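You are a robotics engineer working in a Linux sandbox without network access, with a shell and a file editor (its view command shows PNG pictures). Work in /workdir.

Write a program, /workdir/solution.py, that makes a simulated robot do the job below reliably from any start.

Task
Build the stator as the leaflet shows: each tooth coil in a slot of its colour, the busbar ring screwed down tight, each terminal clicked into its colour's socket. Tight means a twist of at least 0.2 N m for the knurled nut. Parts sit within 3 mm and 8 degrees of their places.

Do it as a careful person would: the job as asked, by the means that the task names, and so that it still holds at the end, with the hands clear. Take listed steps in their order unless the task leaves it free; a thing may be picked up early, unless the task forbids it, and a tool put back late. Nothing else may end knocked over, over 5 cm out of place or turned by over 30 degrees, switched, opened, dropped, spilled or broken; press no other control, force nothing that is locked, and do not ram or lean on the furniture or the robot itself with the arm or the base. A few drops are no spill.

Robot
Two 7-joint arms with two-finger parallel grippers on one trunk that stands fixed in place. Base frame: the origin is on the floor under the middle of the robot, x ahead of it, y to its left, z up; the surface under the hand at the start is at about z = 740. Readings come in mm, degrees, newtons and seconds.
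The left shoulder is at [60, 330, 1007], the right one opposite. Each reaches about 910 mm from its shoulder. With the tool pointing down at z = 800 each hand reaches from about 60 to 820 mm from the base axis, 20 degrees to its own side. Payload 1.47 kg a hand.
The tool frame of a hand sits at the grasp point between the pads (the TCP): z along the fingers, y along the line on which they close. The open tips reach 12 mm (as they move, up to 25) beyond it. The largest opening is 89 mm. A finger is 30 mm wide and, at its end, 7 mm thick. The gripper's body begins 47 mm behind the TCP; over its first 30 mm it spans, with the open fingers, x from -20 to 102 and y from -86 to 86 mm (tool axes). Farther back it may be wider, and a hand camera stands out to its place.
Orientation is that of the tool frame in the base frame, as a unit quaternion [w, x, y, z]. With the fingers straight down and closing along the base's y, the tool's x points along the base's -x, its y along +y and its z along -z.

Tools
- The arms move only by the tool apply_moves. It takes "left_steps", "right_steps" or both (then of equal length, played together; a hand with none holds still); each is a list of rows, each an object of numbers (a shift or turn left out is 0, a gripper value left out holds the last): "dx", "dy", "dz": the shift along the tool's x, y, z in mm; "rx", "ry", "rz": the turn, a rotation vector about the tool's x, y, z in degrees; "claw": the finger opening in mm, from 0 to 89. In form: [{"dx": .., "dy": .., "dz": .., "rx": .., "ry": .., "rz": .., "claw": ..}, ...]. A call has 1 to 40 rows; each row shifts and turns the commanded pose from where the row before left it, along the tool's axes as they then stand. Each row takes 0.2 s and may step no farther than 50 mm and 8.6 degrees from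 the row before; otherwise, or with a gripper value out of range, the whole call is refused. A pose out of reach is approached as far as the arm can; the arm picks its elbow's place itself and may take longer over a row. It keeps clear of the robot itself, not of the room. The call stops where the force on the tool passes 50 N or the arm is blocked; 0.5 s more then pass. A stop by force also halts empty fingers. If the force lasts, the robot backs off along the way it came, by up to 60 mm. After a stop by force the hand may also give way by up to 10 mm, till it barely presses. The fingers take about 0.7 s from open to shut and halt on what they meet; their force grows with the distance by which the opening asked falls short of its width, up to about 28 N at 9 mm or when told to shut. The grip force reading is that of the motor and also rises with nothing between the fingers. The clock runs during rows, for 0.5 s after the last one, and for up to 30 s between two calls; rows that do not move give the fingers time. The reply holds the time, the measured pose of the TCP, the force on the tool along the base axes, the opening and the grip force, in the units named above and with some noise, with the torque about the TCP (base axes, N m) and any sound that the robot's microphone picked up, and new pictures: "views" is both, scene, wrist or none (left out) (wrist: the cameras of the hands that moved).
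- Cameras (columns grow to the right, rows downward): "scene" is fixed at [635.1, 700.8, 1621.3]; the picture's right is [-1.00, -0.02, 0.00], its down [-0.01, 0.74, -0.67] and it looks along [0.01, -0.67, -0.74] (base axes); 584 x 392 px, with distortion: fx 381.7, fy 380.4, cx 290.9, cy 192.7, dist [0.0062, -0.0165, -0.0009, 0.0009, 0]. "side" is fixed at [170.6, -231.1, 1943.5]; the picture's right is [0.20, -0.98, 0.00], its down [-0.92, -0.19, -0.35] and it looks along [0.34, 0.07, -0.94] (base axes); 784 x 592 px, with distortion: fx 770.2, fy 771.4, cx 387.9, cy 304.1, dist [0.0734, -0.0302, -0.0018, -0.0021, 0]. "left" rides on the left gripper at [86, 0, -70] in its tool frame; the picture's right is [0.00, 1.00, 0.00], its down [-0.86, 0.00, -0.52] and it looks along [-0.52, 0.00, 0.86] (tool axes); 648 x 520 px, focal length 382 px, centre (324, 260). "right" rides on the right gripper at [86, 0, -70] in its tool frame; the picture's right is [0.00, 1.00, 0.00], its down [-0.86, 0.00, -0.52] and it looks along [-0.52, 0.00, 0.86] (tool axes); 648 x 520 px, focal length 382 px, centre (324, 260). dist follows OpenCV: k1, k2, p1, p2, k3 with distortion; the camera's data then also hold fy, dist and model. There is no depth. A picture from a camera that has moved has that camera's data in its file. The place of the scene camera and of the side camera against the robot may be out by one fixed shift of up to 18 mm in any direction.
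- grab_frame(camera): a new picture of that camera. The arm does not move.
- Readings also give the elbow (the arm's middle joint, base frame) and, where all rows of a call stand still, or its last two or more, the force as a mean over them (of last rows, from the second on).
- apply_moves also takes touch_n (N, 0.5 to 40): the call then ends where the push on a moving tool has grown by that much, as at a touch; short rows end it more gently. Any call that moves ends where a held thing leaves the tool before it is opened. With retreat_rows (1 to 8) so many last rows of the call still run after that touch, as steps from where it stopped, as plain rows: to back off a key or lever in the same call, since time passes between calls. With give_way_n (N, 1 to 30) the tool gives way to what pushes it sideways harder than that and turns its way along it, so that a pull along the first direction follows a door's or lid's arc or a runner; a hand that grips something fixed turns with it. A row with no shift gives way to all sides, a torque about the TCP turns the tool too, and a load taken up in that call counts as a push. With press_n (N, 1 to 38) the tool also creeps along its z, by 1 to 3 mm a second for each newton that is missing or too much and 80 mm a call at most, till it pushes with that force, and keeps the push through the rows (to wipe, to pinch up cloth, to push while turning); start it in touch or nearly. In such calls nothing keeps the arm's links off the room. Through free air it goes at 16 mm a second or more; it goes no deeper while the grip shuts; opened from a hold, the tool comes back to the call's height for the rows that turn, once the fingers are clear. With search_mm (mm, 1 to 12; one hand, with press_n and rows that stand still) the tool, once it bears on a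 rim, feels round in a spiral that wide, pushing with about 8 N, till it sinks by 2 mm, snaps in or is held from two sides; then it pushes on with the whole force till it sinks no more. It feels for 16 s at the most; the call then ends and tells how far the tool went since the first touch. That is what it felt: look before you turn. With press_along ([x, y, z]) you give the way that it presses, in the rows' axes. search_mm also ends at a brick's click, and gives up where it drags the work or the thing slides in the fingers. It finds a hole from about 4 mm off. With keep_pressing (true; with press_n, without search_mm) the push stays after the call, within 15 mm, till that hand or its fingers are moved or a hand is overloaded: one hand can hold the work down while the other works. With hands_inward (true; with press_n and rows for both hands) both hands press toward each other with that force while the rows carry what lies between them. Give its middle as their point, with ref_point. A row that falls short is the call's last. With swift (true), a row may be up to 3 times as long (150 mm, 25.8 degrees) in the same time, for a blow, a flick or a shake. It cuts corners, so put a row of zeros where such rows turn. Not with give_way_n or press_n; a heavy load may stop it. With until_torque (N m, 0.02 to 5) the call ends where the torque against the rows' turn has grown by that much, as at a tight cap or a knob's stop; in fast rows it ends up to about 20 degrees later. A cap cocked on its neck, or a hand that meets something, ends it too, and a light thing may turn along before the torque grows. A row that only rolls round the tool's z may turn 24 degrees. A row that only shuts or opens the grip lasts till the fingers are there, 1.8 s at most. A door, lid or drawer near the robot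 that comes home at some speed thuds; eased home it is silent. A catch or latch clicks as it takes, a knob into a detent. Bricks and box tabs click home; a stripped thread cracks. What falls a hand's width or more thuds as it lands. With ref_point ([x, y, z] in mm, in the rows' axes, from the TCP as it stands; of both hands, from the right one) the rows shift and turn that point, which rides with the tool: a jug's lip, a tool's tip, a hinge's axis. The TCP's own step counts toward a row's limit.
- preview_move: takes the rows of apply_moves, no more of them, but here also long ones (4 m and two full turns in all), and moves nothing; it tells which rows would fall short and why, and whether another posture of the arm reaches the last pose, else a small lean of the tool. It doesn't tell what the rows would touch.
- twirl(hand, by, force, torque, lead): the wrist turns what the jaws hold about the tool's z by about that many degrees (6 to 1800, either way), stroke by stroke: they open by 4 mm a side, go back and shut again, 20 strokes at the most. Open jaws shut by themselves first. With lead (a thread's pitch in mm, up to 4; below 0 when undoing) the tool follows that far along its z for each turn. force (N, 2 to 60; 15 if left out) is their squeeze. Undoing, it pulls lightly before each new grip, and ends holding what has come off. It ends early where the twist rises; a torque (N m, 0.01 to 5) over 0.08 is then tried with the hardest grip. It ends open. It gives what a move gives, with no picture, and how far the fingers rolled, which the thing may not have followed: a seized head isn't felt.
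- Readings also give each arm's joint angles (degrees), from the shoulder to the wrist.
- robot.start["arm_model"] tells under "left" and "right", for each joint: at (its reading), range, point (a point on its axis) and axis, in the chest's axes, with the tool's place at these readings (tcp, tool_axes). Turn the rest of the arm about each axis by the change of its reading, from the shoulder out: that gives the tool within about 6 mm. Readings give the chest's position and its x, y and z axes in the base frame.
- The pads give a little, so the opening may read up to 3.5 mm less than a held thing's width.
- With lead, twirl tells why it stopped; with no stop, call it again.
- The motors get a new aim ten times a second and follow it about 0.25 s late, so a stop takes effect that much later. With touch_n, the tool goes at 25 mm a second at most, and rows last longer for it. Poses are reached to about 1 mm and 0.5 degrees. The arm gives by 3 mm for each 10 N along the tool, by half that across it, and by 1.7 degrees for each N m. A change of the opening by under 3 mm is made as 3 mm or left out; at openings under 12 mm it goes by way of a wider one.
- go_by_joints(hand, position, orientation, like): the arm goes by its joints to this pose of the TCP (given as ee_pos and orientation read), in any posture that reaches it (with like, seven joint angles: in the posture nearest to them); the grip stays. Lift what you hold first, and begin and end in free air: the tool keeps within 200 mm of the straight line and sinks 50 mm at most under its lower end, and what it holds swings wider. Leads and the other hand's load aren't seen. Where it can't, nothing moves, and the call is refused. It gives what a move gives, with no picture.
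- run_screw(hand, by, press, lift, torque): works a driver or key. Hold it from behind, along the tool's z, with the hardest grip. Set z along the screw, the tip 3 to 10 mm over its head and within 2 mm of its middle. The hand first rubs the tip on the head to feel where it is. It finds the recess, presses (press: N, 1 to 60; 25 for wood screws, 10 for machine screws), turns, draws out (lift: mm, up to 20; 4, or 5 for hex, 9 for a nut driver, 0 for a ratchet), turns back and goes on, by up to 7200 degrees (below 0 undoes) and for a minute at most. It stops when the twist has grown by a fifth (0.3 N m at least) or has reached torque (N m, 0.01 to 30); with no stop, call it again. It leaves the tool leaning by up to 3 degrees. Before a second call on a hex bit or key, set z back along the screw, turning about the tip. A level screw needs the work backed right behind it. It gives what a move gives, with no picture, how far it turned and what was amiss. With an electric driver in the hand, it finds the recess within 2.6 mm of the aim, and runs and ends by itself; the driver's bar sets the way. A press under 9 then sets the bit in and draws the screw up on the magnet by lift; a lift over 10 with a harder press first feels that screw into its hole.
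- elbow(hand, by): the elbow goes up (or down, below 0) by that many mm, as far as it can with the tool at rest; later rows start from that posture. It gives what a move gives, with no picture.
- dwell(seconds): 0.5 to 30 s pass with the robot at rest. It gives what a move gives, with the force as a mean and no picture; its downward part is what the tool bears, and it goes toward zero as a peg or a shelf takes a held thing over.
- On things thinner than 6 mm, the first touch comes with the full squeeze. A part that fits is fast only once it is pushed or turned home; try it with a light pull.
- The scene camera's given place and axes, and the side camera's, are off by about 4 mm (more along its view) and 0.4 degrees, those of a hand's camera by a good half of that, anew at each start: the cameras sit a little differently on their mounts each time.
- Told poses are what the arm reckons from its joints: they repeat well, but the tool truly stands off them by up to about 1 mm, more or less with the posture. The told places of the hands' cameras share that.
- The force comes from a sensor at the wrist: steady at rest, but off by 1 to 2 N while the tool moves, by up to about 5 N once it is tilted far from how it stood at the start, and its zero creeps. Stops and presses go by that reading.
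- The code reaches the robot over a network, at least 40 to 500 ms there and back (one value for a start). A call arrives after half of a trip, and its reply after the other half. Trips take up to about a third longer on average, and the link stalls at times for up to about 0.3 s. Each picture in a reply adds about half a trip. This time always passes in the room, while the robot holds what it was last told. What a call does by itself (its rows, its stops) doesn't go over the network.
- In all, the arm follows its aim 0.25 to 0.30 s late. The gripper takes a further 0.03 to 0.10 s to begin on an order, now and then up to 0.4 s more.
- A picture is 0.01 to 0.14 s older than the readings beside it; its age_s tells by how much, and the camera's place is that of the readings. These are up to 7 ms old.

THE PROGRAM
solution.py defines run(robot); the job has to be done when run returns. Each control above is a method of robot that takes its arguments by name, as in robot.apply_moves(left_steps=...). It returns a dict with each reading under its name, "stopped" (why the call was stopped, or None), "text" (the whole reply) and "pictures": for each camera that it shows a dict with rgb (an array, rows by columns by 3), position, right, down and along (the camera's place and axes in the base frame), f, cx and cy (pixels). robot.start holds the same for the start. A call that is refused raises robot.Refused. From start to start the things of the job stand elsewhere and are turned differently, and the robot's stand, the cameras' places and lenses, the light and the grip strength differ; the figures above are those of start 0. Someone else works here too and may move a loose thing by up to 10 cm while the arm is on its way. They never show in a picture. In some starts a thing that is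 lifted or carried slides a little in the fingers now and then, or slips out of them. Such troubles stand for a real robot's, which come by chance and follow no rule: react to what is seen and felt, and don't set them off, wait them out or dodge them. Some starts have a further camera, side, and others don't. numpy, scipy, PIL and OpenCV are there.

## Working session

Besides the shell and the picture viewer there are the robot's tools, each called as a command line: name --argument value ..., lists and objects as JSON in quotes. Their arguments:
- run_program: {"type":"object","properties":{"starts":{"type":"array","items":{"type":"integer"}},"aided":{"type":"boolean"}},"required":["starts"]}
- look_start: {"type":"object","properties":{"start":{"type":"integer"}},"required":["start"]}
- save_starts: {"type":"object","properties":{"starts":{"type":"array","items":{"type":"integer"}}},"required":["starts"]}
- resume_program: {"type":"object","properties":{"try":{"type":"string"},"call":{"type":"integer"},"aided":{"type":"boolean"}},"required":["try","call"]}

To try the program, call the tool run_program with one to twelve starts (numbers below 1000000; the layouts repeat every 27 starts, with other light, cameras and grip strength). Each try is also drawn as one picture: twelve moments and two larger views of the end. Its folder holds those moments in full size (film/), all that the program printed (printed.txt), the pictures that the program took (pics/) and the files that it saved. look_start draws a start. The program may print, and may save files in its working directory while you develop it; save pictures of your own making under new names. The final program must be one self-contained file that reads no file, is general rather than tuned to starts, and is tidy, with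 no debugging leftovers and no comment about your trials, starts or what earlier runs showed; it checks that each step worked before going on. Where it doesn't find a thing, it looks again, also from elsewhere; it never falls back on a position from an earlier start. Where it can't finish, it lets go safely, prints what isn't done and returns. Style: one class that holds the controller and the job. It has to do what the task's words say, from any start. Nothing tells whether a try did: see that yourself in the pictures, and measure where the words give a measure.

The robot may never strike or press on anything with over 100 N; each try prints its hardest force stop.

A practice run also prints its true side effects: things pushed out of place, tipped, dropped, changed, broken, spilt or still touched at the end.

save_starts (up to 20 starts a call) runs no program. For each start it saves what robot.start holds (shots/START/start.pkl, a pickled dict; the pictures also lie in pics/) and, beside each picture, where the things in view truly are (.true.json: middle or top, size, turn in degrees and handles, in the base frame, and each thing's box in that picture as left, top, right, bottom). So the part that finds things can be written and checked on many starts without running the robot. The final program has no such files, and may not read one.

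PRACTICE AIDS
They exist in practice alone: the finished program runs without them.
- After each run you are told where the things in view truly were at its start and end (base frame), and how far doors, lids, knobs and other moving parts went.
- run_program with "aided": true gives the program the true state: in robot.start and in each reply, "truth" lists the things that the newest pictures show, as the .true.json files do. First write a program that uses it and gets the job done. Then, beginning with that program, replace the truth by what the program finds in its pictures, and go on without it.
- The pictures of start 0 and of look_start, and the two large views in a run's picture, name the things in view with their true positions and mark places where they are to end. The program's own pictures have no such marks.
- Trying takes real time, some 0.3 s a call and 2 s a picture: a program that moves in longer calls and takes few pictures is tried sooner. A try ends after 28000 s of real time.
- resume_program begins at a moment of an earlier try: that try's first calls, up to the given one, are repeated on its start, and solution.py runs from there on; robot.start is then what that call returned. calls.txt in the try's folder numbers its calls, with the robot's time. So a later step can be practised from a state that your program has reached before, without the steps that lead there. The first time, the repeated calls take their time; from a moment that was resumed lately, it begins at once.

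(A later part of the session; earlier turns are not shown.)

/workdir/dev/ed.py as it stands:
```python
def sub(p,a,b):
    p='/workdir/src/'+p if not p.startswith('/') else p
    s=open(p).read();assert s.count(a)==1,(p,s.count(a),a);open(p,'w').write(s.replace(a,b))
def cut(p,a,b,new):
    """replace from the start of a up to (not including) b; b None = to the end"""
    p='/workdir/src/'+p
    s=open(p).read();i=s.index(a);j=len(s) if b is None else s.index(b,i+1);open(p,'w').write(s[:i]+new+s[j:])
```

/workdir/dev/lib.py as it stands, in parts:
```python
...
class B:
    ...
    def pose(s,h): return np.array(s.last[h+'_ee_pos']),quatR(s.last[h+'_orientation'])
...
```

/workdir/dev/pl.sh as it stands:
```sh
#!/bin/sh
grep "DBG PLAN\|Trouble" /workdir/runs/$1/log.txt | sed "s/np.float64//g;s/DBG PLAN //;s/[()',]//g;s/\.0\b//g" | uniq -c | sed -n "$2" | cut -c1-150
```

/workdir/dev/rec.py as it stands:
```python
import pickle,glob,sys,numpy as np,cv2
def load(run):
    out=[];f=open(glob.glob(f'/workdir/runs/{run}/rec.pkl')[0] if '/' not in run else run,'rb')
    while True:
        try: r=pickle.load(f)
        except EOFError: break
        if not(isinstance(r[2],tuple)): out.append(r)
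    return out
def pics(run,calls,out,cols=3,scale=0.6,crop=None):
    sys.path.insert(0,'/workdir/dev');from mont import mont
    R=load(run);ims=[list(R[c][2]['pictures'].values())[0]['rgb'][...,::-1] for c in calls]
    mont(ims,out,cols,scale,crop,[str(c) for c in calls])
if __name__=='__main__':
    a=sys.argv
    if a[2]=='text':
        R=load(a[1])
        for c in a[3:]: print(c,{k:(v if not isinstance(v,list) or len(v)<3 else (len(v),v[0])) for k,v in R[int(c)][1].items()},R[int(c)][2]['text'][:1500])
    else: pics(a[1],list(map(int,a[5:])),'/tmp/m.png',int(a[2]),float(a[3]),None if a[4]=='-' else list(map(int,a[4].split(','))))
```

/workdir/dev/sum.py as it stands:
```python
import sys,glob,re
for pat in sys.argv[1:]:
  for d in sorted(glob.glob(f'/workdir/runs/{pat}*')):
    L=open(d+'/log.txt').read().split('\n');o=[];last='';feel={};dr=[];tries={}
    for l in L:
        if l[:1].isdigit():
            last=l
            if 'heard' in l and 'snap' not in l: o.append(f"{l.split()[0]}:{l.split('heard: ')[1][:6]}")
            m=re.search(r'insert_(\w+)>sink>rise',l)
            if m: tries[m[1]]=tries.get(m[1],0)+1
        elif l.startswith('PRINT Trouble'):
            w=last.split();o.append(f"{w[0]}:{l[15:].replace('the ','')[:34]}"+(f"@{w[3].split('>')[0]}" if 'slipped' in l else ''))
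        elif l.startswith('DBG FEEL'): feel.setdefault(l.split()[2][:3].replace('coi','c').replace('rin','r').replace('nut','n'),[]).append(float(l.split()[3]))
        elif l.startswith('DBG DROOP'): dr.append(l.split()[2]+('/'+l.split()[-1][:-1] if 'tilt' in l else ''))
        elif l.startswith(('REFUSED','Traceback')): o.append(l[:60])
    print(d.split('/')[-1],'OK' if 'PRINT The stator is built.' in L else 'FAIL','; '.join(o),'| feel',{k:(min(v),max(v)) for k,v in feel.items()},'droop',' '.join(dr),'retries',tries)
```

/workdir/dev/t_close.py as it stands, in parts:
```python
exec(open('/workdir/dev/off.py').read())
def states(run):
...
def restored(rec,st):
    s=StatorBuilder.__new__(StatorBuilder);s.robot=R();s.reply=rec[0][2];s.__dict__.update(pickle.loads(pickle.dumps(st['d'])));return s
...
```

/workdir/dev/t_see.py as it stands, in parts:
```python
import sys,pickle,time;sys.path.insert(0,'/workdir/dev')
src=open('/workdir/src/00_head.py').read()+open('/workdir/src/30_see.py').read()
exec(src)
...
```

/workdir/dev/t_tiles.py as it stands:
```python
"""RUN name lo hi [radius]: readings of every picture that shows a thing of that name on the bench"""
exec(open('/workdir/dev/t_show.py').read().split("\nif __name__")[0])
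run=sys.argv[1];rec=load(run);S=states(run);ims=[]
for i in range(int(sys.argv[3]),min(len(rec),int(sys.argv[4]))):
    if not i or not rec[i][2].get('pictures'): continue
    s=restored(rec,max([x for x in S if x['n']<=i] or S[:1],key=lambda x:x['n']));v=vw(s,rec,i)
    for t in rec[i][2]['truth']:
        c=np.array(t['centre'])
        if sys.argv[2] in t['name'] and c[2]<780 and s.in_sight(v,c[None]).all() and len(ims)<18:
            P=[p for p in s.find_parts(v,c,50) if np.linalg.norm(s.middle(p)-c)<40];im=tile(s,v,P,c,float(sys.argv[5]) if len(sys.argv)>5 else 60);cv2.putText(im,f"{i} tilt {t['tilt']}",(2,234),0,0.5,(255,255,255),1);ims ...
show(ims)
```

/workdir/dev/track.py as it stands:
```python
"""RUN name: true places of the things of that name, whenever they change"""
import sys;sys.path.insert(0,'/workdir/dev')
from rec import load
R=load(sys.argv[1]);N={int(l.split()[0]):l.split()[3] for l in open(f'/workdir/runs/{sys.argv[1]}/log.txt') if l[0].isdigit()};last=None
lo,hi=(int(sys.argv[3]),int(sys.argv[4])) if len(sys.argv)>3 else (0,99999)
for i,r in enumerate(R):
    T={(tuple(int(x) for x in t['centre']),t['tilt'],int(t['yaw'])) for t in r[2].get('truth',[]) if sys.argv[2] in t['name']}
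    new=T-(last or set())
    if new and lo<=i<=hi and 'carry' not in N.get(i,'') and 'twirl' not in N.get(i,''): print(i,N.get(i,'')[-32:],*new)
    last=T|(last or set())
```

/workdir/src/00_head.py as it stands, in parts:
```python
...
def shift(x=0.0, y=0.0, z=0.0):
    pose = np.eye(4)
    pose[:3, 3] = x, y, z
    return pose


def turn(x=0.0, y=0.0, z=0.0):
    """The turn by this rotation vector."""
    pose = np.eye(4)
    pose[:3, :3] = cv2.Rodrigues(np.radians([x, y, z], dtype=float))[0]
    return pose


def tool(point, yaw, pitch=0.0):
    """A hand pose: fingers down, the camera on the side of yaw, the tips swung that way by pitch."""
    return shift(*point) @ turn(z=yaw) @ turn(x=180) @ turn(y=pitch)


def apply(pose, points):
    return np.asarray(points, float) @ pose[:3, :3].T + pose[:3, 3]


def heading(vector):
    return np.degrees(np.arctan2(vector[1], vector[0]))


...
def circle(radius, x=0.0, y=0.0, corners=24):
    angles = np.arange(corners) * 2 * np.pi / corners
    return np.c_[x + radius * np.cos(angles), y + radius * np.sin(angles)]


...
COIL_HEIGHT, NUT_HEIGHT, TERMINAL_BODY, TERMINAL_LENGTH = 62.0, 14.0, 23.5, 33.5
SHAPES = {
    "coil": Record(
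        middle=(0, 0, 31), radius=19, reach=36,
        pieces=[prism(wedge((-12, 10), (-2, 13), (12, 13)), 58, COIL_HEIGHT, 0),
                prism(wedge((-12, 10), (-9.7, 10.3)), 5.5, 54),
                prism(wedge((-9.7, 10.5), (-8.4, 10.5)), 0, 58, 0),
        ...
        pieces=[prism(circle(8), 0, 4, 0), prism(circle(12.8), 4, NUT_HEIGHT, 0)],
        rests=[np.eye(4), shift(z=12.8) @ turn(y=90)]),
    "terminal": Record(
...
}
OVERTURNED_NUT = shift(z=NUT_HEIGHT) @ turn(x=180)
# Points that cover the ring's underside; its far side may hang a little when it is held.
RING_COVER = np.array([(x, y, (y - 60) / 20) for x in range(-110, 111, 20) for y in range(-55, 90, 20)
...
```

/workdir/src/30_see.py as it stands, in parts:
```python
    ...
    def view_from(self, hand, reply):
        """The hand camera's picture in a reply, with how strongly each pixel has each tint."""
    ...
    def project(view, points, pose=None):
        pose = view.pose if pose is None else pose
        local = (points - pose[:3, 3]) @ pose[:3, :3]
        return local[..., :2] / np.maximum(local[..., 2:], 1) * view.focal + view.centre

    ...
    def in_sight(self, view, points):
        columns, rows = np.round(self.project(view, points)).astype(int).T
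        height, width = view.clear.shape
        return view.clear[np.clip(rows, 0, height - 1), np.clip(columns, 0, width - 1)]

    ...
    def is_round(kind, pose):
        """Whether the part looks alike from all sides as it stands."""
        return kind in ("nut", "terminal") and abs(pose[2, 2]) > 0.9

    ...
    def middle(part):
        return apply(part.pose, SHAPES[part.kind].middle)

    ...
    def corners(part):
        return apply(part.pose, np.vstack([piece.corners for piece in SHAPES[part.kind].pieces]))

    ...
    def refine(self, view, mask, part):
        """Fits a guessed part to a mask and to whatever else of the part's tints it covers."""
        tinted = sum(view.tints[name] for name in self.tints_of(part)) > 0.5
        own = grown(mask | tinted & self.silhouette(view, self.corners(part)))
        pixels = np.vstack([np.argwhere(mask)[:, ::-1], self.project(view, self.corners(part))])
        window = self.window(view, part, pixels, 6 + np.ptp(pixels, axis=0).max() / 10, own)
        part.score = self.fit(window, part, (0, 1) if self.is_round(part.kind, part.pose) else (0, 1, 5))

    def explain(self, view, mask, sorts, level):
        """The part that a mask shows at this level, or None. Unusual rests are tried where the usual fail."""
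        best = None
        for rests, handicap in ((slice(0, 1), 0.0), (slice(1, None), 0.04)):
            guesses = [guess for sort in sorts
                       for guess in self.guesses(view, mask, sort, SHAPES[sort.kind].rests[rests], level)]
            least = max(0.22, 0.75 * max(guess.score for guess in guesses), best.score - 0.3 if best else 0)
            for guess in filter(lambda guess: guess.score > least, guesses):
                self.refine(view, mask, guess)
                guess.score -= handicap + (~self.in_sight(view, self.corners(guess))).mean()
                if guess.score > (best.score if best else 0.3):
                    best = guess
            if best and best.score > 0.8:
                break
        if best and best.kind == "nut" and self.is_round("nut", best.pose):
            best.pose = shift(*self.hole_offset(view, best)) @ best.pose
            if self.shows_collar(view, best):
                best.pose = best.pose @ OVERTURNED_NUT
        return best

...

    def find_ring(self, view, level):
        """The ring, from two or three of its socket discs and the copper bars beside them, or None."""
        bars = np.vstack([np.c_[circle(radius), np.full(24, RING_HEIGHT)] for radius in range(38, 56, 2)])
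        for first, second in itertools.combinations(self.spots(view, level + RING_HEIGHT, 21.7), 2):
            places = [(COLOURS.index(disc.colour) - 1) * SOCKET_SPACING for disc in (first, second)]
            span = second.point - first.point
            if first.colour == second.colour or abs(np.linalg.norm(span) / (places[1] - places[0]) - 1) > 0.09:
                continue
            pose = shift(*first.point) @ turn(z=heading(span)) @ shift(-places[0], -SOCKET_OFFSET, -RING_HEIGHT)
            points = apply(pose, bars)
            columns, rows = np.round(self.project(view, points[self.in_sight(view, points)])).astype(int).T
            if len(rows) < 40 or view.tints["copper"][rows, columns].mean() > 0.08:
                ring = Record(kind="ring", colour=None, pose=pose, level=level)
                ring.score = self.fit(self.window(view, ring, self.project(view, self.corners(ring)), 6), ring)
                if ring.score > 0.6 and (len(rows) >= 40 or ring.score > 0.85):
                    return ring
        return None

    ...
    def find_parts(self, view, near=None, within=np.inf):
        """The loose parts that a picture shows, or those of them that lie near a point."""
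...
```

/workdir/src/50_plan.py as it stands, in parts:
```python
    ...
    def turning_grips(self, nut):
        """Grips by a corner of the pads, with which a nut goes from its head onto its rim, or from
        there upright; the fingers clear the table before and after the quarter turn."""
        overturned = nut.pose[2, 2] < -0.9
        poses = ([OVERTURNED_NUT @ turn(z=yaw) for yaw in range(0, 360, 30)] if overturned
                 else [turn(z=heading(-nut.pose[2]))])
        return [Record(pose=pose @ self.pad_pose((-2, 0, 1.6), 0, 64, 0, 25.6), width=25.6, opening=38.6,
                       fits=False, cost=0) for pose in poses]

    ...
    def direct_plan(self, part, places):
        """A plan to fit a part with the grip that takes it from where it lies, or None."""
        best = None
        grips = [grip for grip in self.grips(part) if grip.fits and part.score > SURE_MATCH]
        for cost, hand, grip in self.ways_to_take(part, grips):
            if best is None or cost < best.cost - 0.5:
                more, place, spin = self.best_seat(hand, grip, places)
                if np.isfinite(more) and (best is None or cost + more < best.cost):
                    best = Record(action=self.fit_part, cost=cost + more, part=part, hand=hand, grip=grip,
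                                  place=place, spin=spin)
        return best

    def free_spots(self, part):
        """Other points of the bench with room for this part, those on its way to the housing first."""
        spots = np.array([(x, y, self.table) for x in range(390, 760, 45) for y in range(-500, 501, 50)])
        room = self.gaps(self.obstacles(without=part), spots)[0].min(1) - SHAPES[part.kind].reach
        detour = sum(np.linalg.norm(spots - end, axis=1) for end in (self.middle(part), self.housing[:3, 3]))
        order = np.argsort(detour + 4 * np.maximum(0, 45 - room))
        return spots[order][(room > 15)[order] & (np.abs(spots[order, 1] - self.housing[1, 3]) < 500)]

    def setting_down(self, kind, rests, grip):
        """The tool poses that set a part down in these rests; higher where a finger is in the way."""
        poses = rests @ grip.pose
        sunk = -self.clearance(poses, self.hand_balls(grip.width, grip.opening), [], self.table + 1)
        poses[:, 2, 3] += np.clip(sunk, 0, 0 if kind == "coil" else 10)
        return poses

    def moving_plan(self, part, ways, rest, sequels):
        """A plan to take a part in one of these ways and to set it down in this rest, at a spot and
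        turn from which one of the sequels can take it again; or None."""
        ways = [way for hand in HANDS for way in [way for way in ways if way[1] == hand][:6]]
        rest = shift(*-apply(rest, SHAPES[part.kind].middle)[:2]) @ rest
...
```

```bash
cd /workdir; python3 dev/sum.py 025 | sed 's/slipped out of fingers/slip/g; s/does not lie as it was l[a-z ]*/moved/g' | cut -d'|' -f1 | cut -c1-420; grep LETGO runs/025*/log.txt | sed 's/runs.//;s/.log.txt:DBG LETGO//'
```

```text
025_start81 OK 69:coil slip@carry_over; 172:coil slip@move_part; 330:ring slip@carry_over; 344:ring slip@carry_over; 377:nut slip@carry_over; 384:nut moved; 503:terminal slip@carry_over; 523:terminal slip@carry_over; 574:fingers did not get a proper hold  
025_start82 OK 242:ring slip@move_part 
025_start83 FAIL 69:coil slip@carry_over; 76:coil moved; 87:coil slip@carry_over; 101:coil slip@carry_over; 303:coil slip@carry_over; 368:ring slip@carry_over; 423:thud; 424:nut slip@carry_over; 439:nut slip@move_part; 463:nut moved; 482:nut moved; 489:nut moved; 495:nut moved; 502:nut moved; 522:nut moved; 529:nut moved; 535:nut moved; 542:nut moved; 562:nut moved; 569:nut moved; 575:nut moved; 582:nut moved; 629:nu
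025_start84 OK 141:coil slip@carry_over; 201:coil slip@move_part; 405:terminal slip@move_part 
025_start85 OK 351:terminal slip@carry_over 
025_start86 FAIL 122:coil slip@carry_over; 250:ring slip@carry_over; 305:nut slip@move_part; 319:nut slip@move_part; 389:terminal slip@carry_over 
025_start81 coil 9 [515. -90. 911.]
025_start81 coil 16 [411. -43. 804.]
025_start81 ring 10 [ 714. -398.  823.]
025_start81 nut 15 [634. 117. 801.]
025_start81 terminal 6 [592. 299. 792.]
025_start81 terminal 8 [597. 263. 795.]
025_start82 ring 6 [ 698. -406.  793.]
025_start83 coil 3 [ 584. -262.  849.]
025_start83 coil 6 [ 527. -216.  927.]
025_start83 ring 16 [ 659. -248.  865.]
025_start83 nut 8 [680. -44. 877.]
025_start83 nut 3 [766.  -7. 818.]
025_start84 coil 11 [750. 321. 874.]
025_start84 coil 12 [526. 552. 804.]
025_start84 terminal 6 [550. 257. 798.]
025_start85 terminal 29 [666. 159. 880.]
025_start86 coil 4 [ 576. -306.  835.]
025_start86 ring 15 [ 674. -322.  892.]
025_start86 nut 5 [807. 280. 792.]
025_start86 nut 4 [794. 268. 792.]
025_start86 terminal 19 [600. -47. 898.]
```

```bash
cd /workdir; dev/pl.sh 025_start83 '1,200p' | grep -n "nut" | sed -n '1,26p' | cut -c1-110; python3 dev/track.py 025_start83 nut 420 640 | cut -c1-100 | tail -12; python3 dev/t_tiles.py 025_start83 nut 440 545 28
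```

```text
28:      1 nut None nut None [742 262 746] left 0 0.7 s 0.97 fit missing {} n 5 cpu 0.1
29:      1 nut None nut None [714 40 746] left 12 1.3 s 0.96 fit missing {} n 4 cpu 0.1
30:      1 PRINT Trouble: the nut slipped out of the fingers
31:      1 nut None nut None [791 -21 752] right 35 7.2 s 0.87 to [563 98] missing {} n 4 cpu 1.3
32:      1 PRINT Trouble: the nut slipped out of the fingers
33:      1 nut None nut None [788 8 746] right 64 2.8 s 0.91 to [519 104] missing {} n 4 cpu 0.3
34:      1 nut None nut None [525 100 752] right -26 1.3 s 1 to [525 150] missing {} n 4 cpu 0.7
35:      1 PRINT Trouble: the nut does not lie as it was last seen
36:      1 nut None nut None [506 73 752] right 0 2.2 s 0.93 to [429 104] missing {} n 4 cpu 2.3
37:      1 nut None nut None [435 100 752] left -26 1.2 s 1 to [570 100] missing {} n 4 cpu 0.7
38:      1 PRINT Trouble: the nut does not lie as it was last seen
39:      1 nut None nut None [431 100 746] left 64 1.2 s 0.87 to [386 94] missing {} n 4 cpu 0.2
40:      1 PRINT Trouble: the nut does not lie as it was last seen
41:      1 nut None nut None [434 98 752] left -26 2.1 s 0.9 to [570 100] missing {} n 4 cpu 0.7
42:      1 PRINT Trouble: the nut does not lie as it was last seen
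43:      1 nut None nut None [431 100 746] left 64 2.2 s 0.86 to [386 94] missing {} n 4 cpu 0.2
44:      1 PRINT Trouble: the nut does not lie as it was last seen
45:      1 nut None nut None [434 98 752] right 0 2.2 s 0.91 to [429 153] missing {} n 4 cpu 2.3
46:      1 nut None nut None [435 150 752] left -26 1.1 s 1 to [570 100] missing {} n 4 cpu 0.7
47:      1 PRINT Trouble: the nut does not lie as it was last seen
48:      1 nut None nut None [435 157 746] left 64 1.3 s 0.86 to [386 94] missing {} n 4 cpu 0.2
49:      1 PRINT Trouble: the nut does not lie as it was last seen
50:      1 nut None nut None [438 155 752] left -26 2.1 s 0.9 to [570 100] missing {} n 4 cpu 0.7
51:      1 PRINT Trouble: the nut does not lie as it was last seen
52:      1 nut None nut None [434 157 746] left 64 2.3 s 0.86 to [386 94] missing {} n 4 cpu 0.2
53:      1 PRINT Trouble: the nut does not lie as it was last seen
593 move_part>pick>rise>line ((391, 150, 765), 90, 61)
597 ve_part>set_down>let_go>set_claw ((390, 150, 752), 90, 62)
605 move_part>pick>set_claw ((391, 149, 752), 90, 61)
606 move_part>pick>rise>line ((390, 149, 764), 90, 61)
608 move_part>set_down>lower>line ((390, 149, 768), 90, 61)
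609 move_part>set_down>lower>line ((390, 149, 752), 90, 61)
610 ve_part>set_down>let_go>set_claw ((390, 149, 752), 90, 62)
619 move_part>pick>set_claw ((389, 147, 753), 90, 46)
620 move_part>pick>rise>line ((389, 147, 765), 90, 46)
622 move_part>set_down>lower>line ((479, 97, 768), 90, 46)
623 move_part>set_down>lower>line ((479, 97, 753), 90, 46)
624 ve_part>set_down>let_go>set_claw ((475, 93, 753), 90, 46)
```

View /tmp/m.png

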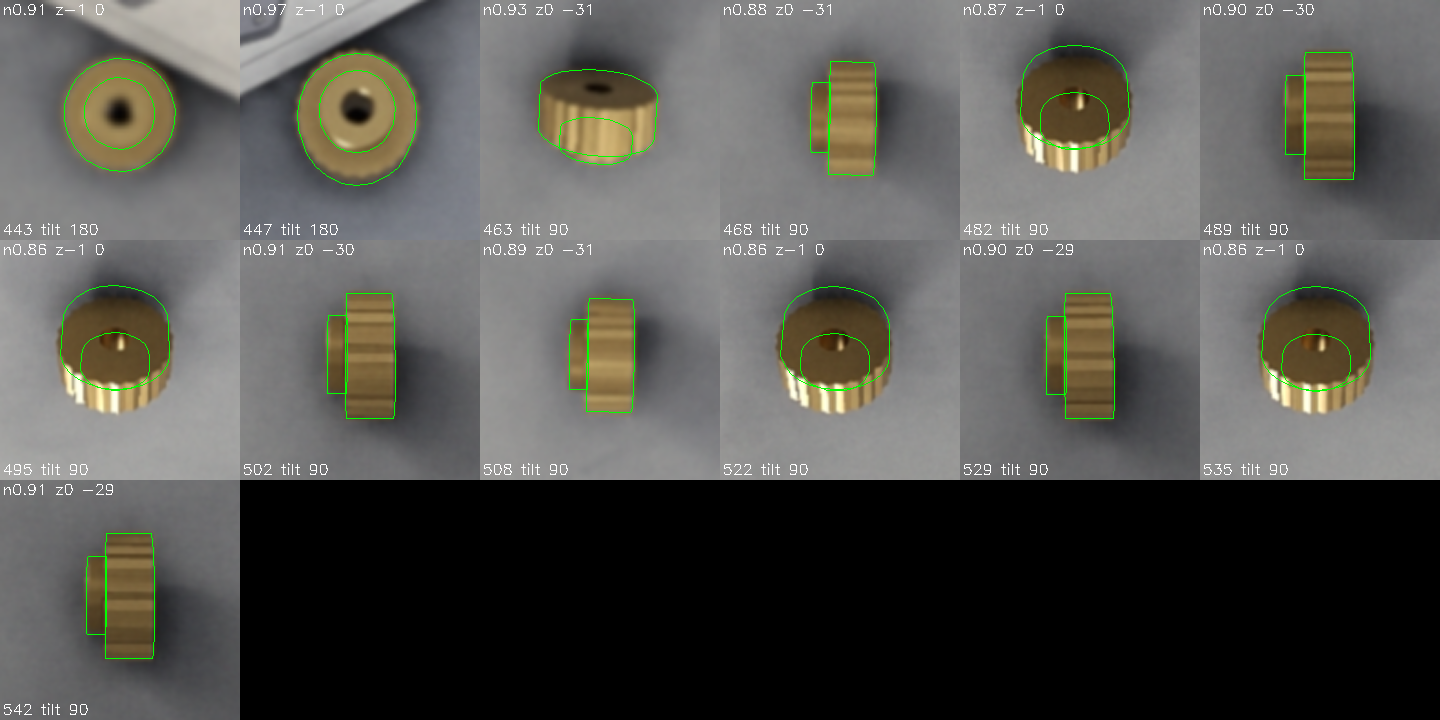

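```bash
cd /workdir; cat > /tmp/e4.py <<'E'
import sys;sys.path.insert(0,'/workdir/dev')
from ed import *
sub('00_head.py',"rests=[np.eye(4), shift(z=12.8) @ turn(y=90)]),","rests=[np.eye(4), shift(z=12.8) @ turn(y=90), shift(z=NUT_HEIGHT) @ turn(x=180)]),")
sub('00_head.py',"OVERTURNED_NUT = shift(z=NUT_HEIGHT) @ turn(x=180)\n","")
sub('50_plan.py',"[OVERTURNED_NUT @ turn(z=yaw) for",'[SHAPES["nut"].rests[2] @ turn(z=yaw) for')
cut('30_see.py','''        if best and best.kind == "nut" and''','    def find_ring','''        return best

    def face_agrees(self, view, nut):
        """Whether the picture shows the face that a nut would turn to it: a hole in either one, the
        collar's edge in the lower one alone. Of a nut seen edge on, the outline tells enough."""
        ray = (view.pose[:3, 3] - self.middle(nut)) @ nut.pose[:3, :3]
        if abs(ray[2]) < 0.45 * np.linalg.norm(ray):
            return True

        def levels(inner, outer):
            rounds = [np.c_[circle(radius), np.full(24, NUT_HEIGHT * (ray[2] > 0))]
                      for radius in np.linspace(inner, outer, 13)]
            columns, rows = np.moveaxis(self.project(view, apply(nut.pose, rounds)), 2, 0)
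            return map_coordinates(view.rgb.mean(2), [rows, columns], order=1)

        band = levels(6.5, 9.5)
        collar = np.percentile(np.ptp(band, axis=0), 75) > 0.12 * np.median(band)
        hole = np.median(levels(0, 2)) < 0.75 * np.median(levels(4.5, 6))
        return collar == (ray[2] < 0) and (hole or not self.is_round("nut", nut.pose))

''')
sub('30_see.py','''                guess.score -= handicap + (~self.in_sight(view, self.corners(guess))).mean()
''','''                guess.score -= handicap
''')
sub('30_see.py','''(0, 1) if self.is_round(part.kind, part.pose) else (0, 1, 5))

    def explain''','''(0, 1) if self.is_round(part.kind, part.pose) else (0, 1, 5))
        part.score -= (~self.in_sight(view, self.corners(part))).mean()
        if part.kind == "nut" and not self.face_agrees(view, part):
            part.score -= 0.2

    def explain''')
sub('30_see.py','''"""Fits a guessed part to a mask and to whatever else of the part's tints it covers."""''','''"""Fits a guessed part to a mask and to whatever else of its tints it covers, and scores it."""''')
E
python3 /tmp/e4.py; python3 dev/t_nut.py /tmp/nuts2.pkl 022 023 025_start81 025_start83 025_start86; cat > dev/t_nut3.py <<'E'
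exec(open('/workdir/dev/t_close.py').read().split("\nif __name__")[0])
E={};bad=[]
for f in sys.argv[1:]:
  for o in pickle.load(open(f,'rb')):
    s=restored([(0,0,o['start'])],o['st']);v=s.view_from(o['hand'],o['reply']);c=np.array(o['t']['centre']);t=o['t']['tilt']
    P=[p for p in s.find_parts(v,c,30) if p.kind=='nut' and np.linalg.norm(s.middle(p)-c)<20];tag=(o['run'][1:],o['i'],round(o['dist']),t)
    if not P: bad.append(('miss',)+tag);continue
    p=P[0];e=apply(turn(z=-heading(v.tool[:3,0])),s.middle(p)-c)
    if abs(np.degrees(np.arccos(np.clip(p.pose[2,2],-1,1)))-t)>20 or np.abs(e).max()>2.7: bad.append(tag+(round(float(p.pose[2,2])),e.round().tolist(),round(float(p.score),2)))
    else: E.setdefault((round(t/90)*90,bool(o['dist']<230)),[]).append((*e[:2],p.score))
for k,e in sorted(E.items()): e=np.array(e);print(k,len(e),e.mean(0).round(2),e.std(0).round(2),e[:,2].min().round(2))
for b in bad: print(*b)
E
python3 dev/t_nut3.py /tmp/nuts.pkl /tmp/nuts2.pkl | head -40
```

```text
79 Counter({0: 34, 90: 33, 180: 12})
(0, False) 131 [ 0.13 -0.05  0.96] [0.87 0.89 0.01] 0.88
(0, True) 76 [0.03 0.03 0.97] [0.62 0.61 0.01] 0.94
(90, False) 1 [ 2.36 -0.31  0.87] [0. 0. 0.] 0.87
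(90, True) 30 [0.29 0.17 0.91] [0.83 0.44 0.02] 0.88
(180, False) 2 [ 0.2  -0.03  0.9 ] [1.48 0.28 0.04] 0.85
(180, True) 11 [0.1  0.03 0.92] [0.66 0.6  0.01] 0.9
miss 20_start72 33 363 0
miss 20_start78 529 243 0
20_start79 24 387 0 1 [4.0, 2.0, 0.0] 0.97
miss 20_start79 73 257 0
miss 20_start79 232 249 0
20_start80 24 392 0 0 [-2.0, 0.0, 6.0] 0.53
20_start80 41 365 0 0 [0.0, -3.0, 6.0] 0.83
miss 21_start11 145 308 0
miss 17_start38 131 305 0
25_start81 381 326 180 1 [0.0, 0.0, -1.0] 0.97
miss 25_start81 384 207 0
miss 25_start83 32 396 0
25_start83 522 163 90 0 [3.0, 1.0, -1.0] 0.9
25_start83 562 162 90 0 [3.0, 1.0, -1.0] 0.89
```

```bash
cd /workdir && wc -l src/*.py && cat dev/mk.sh && cat src/00_head.py
```

```text
  155 src/00_head.py
  174 src/10_arm.py
  168 src/20_move.py
  318 src/30_see.py
  188 src/40_find.py
  233 src/50_plan.py
  335 src/60_job.py
 1571 total
#!/bin/sh
cd /workdir
if [ "$1" = final ]; then cat src/*.py > solution.py; else cat src/*.py dev/tail.py > solution.py; fi
if [ "$1" = resume ]; then echo "RESUME=('$2',$3)" >> solution.py; [ -n "$4" ] && cat "$4" >> solution.py; fi
if [ "$1" = with ]; then cat "$2" >> solution.py; fi
python3 -m py_compile solution.py && wc -l solution.py
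"""Builds the stator: nine tooth coils, the busbar ring with its two nuts, three terminals.

Lengths are in mm and angles in degrees; a pose is a 4 x 4 matrix in the robot's base frame.
The parts are found in the pictures of the two hand cameras by drawing their known shapes over
the coloured areas. A part goes to its place in one grip where an arm can do that, and by way of
a free spot on the table where none can.
"""
import itertools
from collections import Counter
from functools import cmp_to_key
from types import SimpleNamespace as Record

import cv2
import numpy as np
from scipy.ndimage import map_coordinates, maximum_filter1d
from scipy.optimize import least_squares
from scipy.spatial.transform import Rotation


def shift(x=0.0, y=0.0, z=0.0):
    pose = np.eye(4)
    pose[:3, 3] = x, y, z
    return pose


def turn(x=0.0, y=0.0, z=0.0):
    """The turn by this rotation vector."""
    pose = np.eye(4)
    pose[:3, :3] = cv2.Rodrigues(np.radians([x, y, z], dtype=float))[0]
    return pose


def tool(point, yaw, pitch=0.0):
    """A hand pose: fingers down, the camera on the side of yaw, the tips swung that way by pitch."""
    return shift(*point) @ turn(z=yaw) @ turn(x=180) @ turn(y=pitch)


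def apply(pose, points):
    return np.asarray(points, float) @ pose[:3, :3].T + pose[:3, 3]


def heading(vector):
    return np.degrees(np.arctan2(vector[1], vector[0]))


def pitch_of(pose):
    return np.degrees(np.arcsin(pose[2, 0]))


def angle_between(first, second):
    return np.degrees(Rotation.from_matrix(first[:3, :3].T @ second[:3, :3]).magnitude())


def circle(radius, x=0.0, y=0.0, corners=24):
    angles = np.arange(corners) * 2 * np.pi / corners
    return np.c_[x + radius * np.cos(angles), y + radius * np.sin(angles)]


def spiral(step):
    """The points of a honeycomb, from its middle outward."""
    return np.vstack([(0, 0), circle(step, corners=6), circle(step * 1.73, corners=12)[1::2],
                      circle(step * 2, corners=6)])


def grown(mask):
    return cv2.dilate(mask.astype(np.uint8), np.ones((5, 5))) > 0


def resized(image, shape):
    return cv2.resize(image, (shape[1], shape[0]), interpolation=cv2.INTER_AREA)


def sort_of(thing):
    return thing.kind, thing.colour


def prism(outline, bottom, top, layer=None, strength=1.0):
    """A convex piece of a shape; layer is the index of its tint, None where it has no colour."""
    corners = np.array([(x, y, z) for z in (bottom, top) for x, y in outline], float)
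    ink = tuple(255 * strength * (layer == index) for index in range(3))
    return Record(corners=corners, low=corners.min(0), high=corners.max(0), ink=ink)


def wedge(*edges):
    """An outline that is symmetric about the x axis, from pairs of x and half width."""
    return [(x, side * half) for x, half in edges for side in (1, -1)]


HANDS = ("left", "right")
COLOURS = ("red", "yellow", "blue")
# Hue from, hue to, usual saturation.
TINTS = {"red": (-25, 10, 0.6), "yellow": (32, 70, 0.6), "blue": (195, 250, 0.55),
         "copper": (10, 31, 0.6), "brass": (27, 65, 0.38)}
BODY_TINTS = ("red", "brass", "blue")   # brass takes in yellow

# The parts in their own frames. A coil's x points to its dovetail, the ring's y to its sockets,
# a terminal's z to its pin. The rests are the ways in which a part lies still on the table.
SOCKET_SPACING, SOCKET_OFFSET, RING_HEIGHT = 32.0, 72.0, 12.0
COIL_HEIGHT, NUT_HEIGHT, TERMINAL_BODY, TERMINAL_LENGTH = 62.0, 14.0, 23.5, 33.5
SHAPES = {
    "coil": Record(
        middle=(0, 0, 31), radius=19, reach=36,
        pieces=[prism(wedge((-12, 10), (-2, 13), (12, 13)), 58, COIL_HEIGHT, 0),
                prism(wedge((-12, 10), (-9.7, 10.3)), 5.5, 54),
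                prism(wedge((-9.7, 10.5), (-8.4, 10.5)), 0, 58, 0),
                prism(wedge((-8.4, 10), (-2, 12.3), (10.5, 12.3)), 3, 56.5, 1),
                prism(wedge((10.5, 13), (12, 13)), 0, 58, 0),
                prism(wedge((12, 3.7), (16.5, 5.3)), 0, 48, 0, 0.3),
                prism(wedge((16.5, 5.3), (17.8, 5.8)), 0, 48)],
        rests=[np.eye(4), shift(z=13) @ turn(x=90), shift(z=13) @ turn(x=-90), shift(z=12) @ turn(y=-90),
               *(shift(z=17.6) @ turn(y=90) @ turn(z=roll) for roll in (0, 39, -39)),
               shift(z=COIL_HEIGHT) @ turn(x=180)]),
    "ring": Record(
        middle=(0, 20, 6), radius=112, reach=112,
        pieces=[piece for index in range(3) for x in [(index - 1) * SOCKET_SPACING] for piece in (
            prism(circle(11.25, x, SOCKET_OFFSET), RING_HEIGHT - 0.1, RING_HEIGHT, index),
            prism(circle(3, x, SOCKET_OFFSET), RING_HEIGHT, RING_HEIGHT + 0.1))],
        rests=[np.eye(4)]),
    "nut": Record(
        middle=(0, 0, 7), radius=13, reach=15,
        pieces=[prism(circle(8), 0, 4, 0), prism(circle(12.8), 4, NUT_HEIGHT, 0)],
        rests=[np.eye(4), shift(z=12.8) @ turn(y=90), shift(z=NUT_HEIGHT) @ turn(x=180)]),
    "terminal": Record(
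        middle=(0, 0, 16), radius=18, reach=18,
        pieces=[prism(circle(3.5), 0, 1.3, 1), prism(circle(7.5), 1.3, TERMINAL_BODY, 0),
                prism(circle(2.7), TERMINAL_BODY, TERMINAL_LENGTH - 0.5, 1)],
        rests=[shift(z=7.5) @ turn(y=90), np.eye(4)]),
}
# Points that cover the ring's underside; its far side may hang a little when it is held.
RING_COVER = np.array([(x, y, (y - 60) / 20) for x in range(-110, 111, 20) for y in range(-55, 90, 20)
                       if abs(x) < 60 or abs(y) < 20])

# The housing, whose frame lies on the table under the middle of its bore.
DOT_RADIUS, RIM_TOP = 70.3, 62.3
DOTS = np.c_[circle(DOT_RADIUS, corners=9), np.full(9, RIM_TOP)]
SLOT_RADIUS, BORE_FLOOR, PLATE_TOP = 43.0, 14.0, 10.0
STUDS, POST_TOP, STUD_TOP = ((0.0, 90.0), (0.0, -100.0)), 76.0, 104.0
RING_SEAT = shift(z=POST_TOP) @ turn(z=-90)
RING_TOP = POST_TOP + RING_HEIGHT
THREAD_START, THREAD_PITCH = RING_TOP + 7.0, 1.0
NUT_TORQUE, CLICK_FORCES = 0.3, (22.0, 27.0, 32.0)

NOMINAL_TABLE = 740.0
CLEAR_HEIGHT = 126.0    # over the table; nothing but the leaflet is taller
CARRY_MARGIN = 20.0     # the room that a carried part keeps from everything
CARRY_STEP = 20.0       # per row of 0.2 s
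MOST_ROWS = 40
WIDE_OPEN = 89.0
SURE_MATCH = 0.62       # a part is fitted only where its drawing matches the picture this well
ARM_REACH = 641.0       # from the shoulder to the wrist, with the elbow still a little bent


class StatorBuilder:
    """The controller of both arms, and the job."""
```

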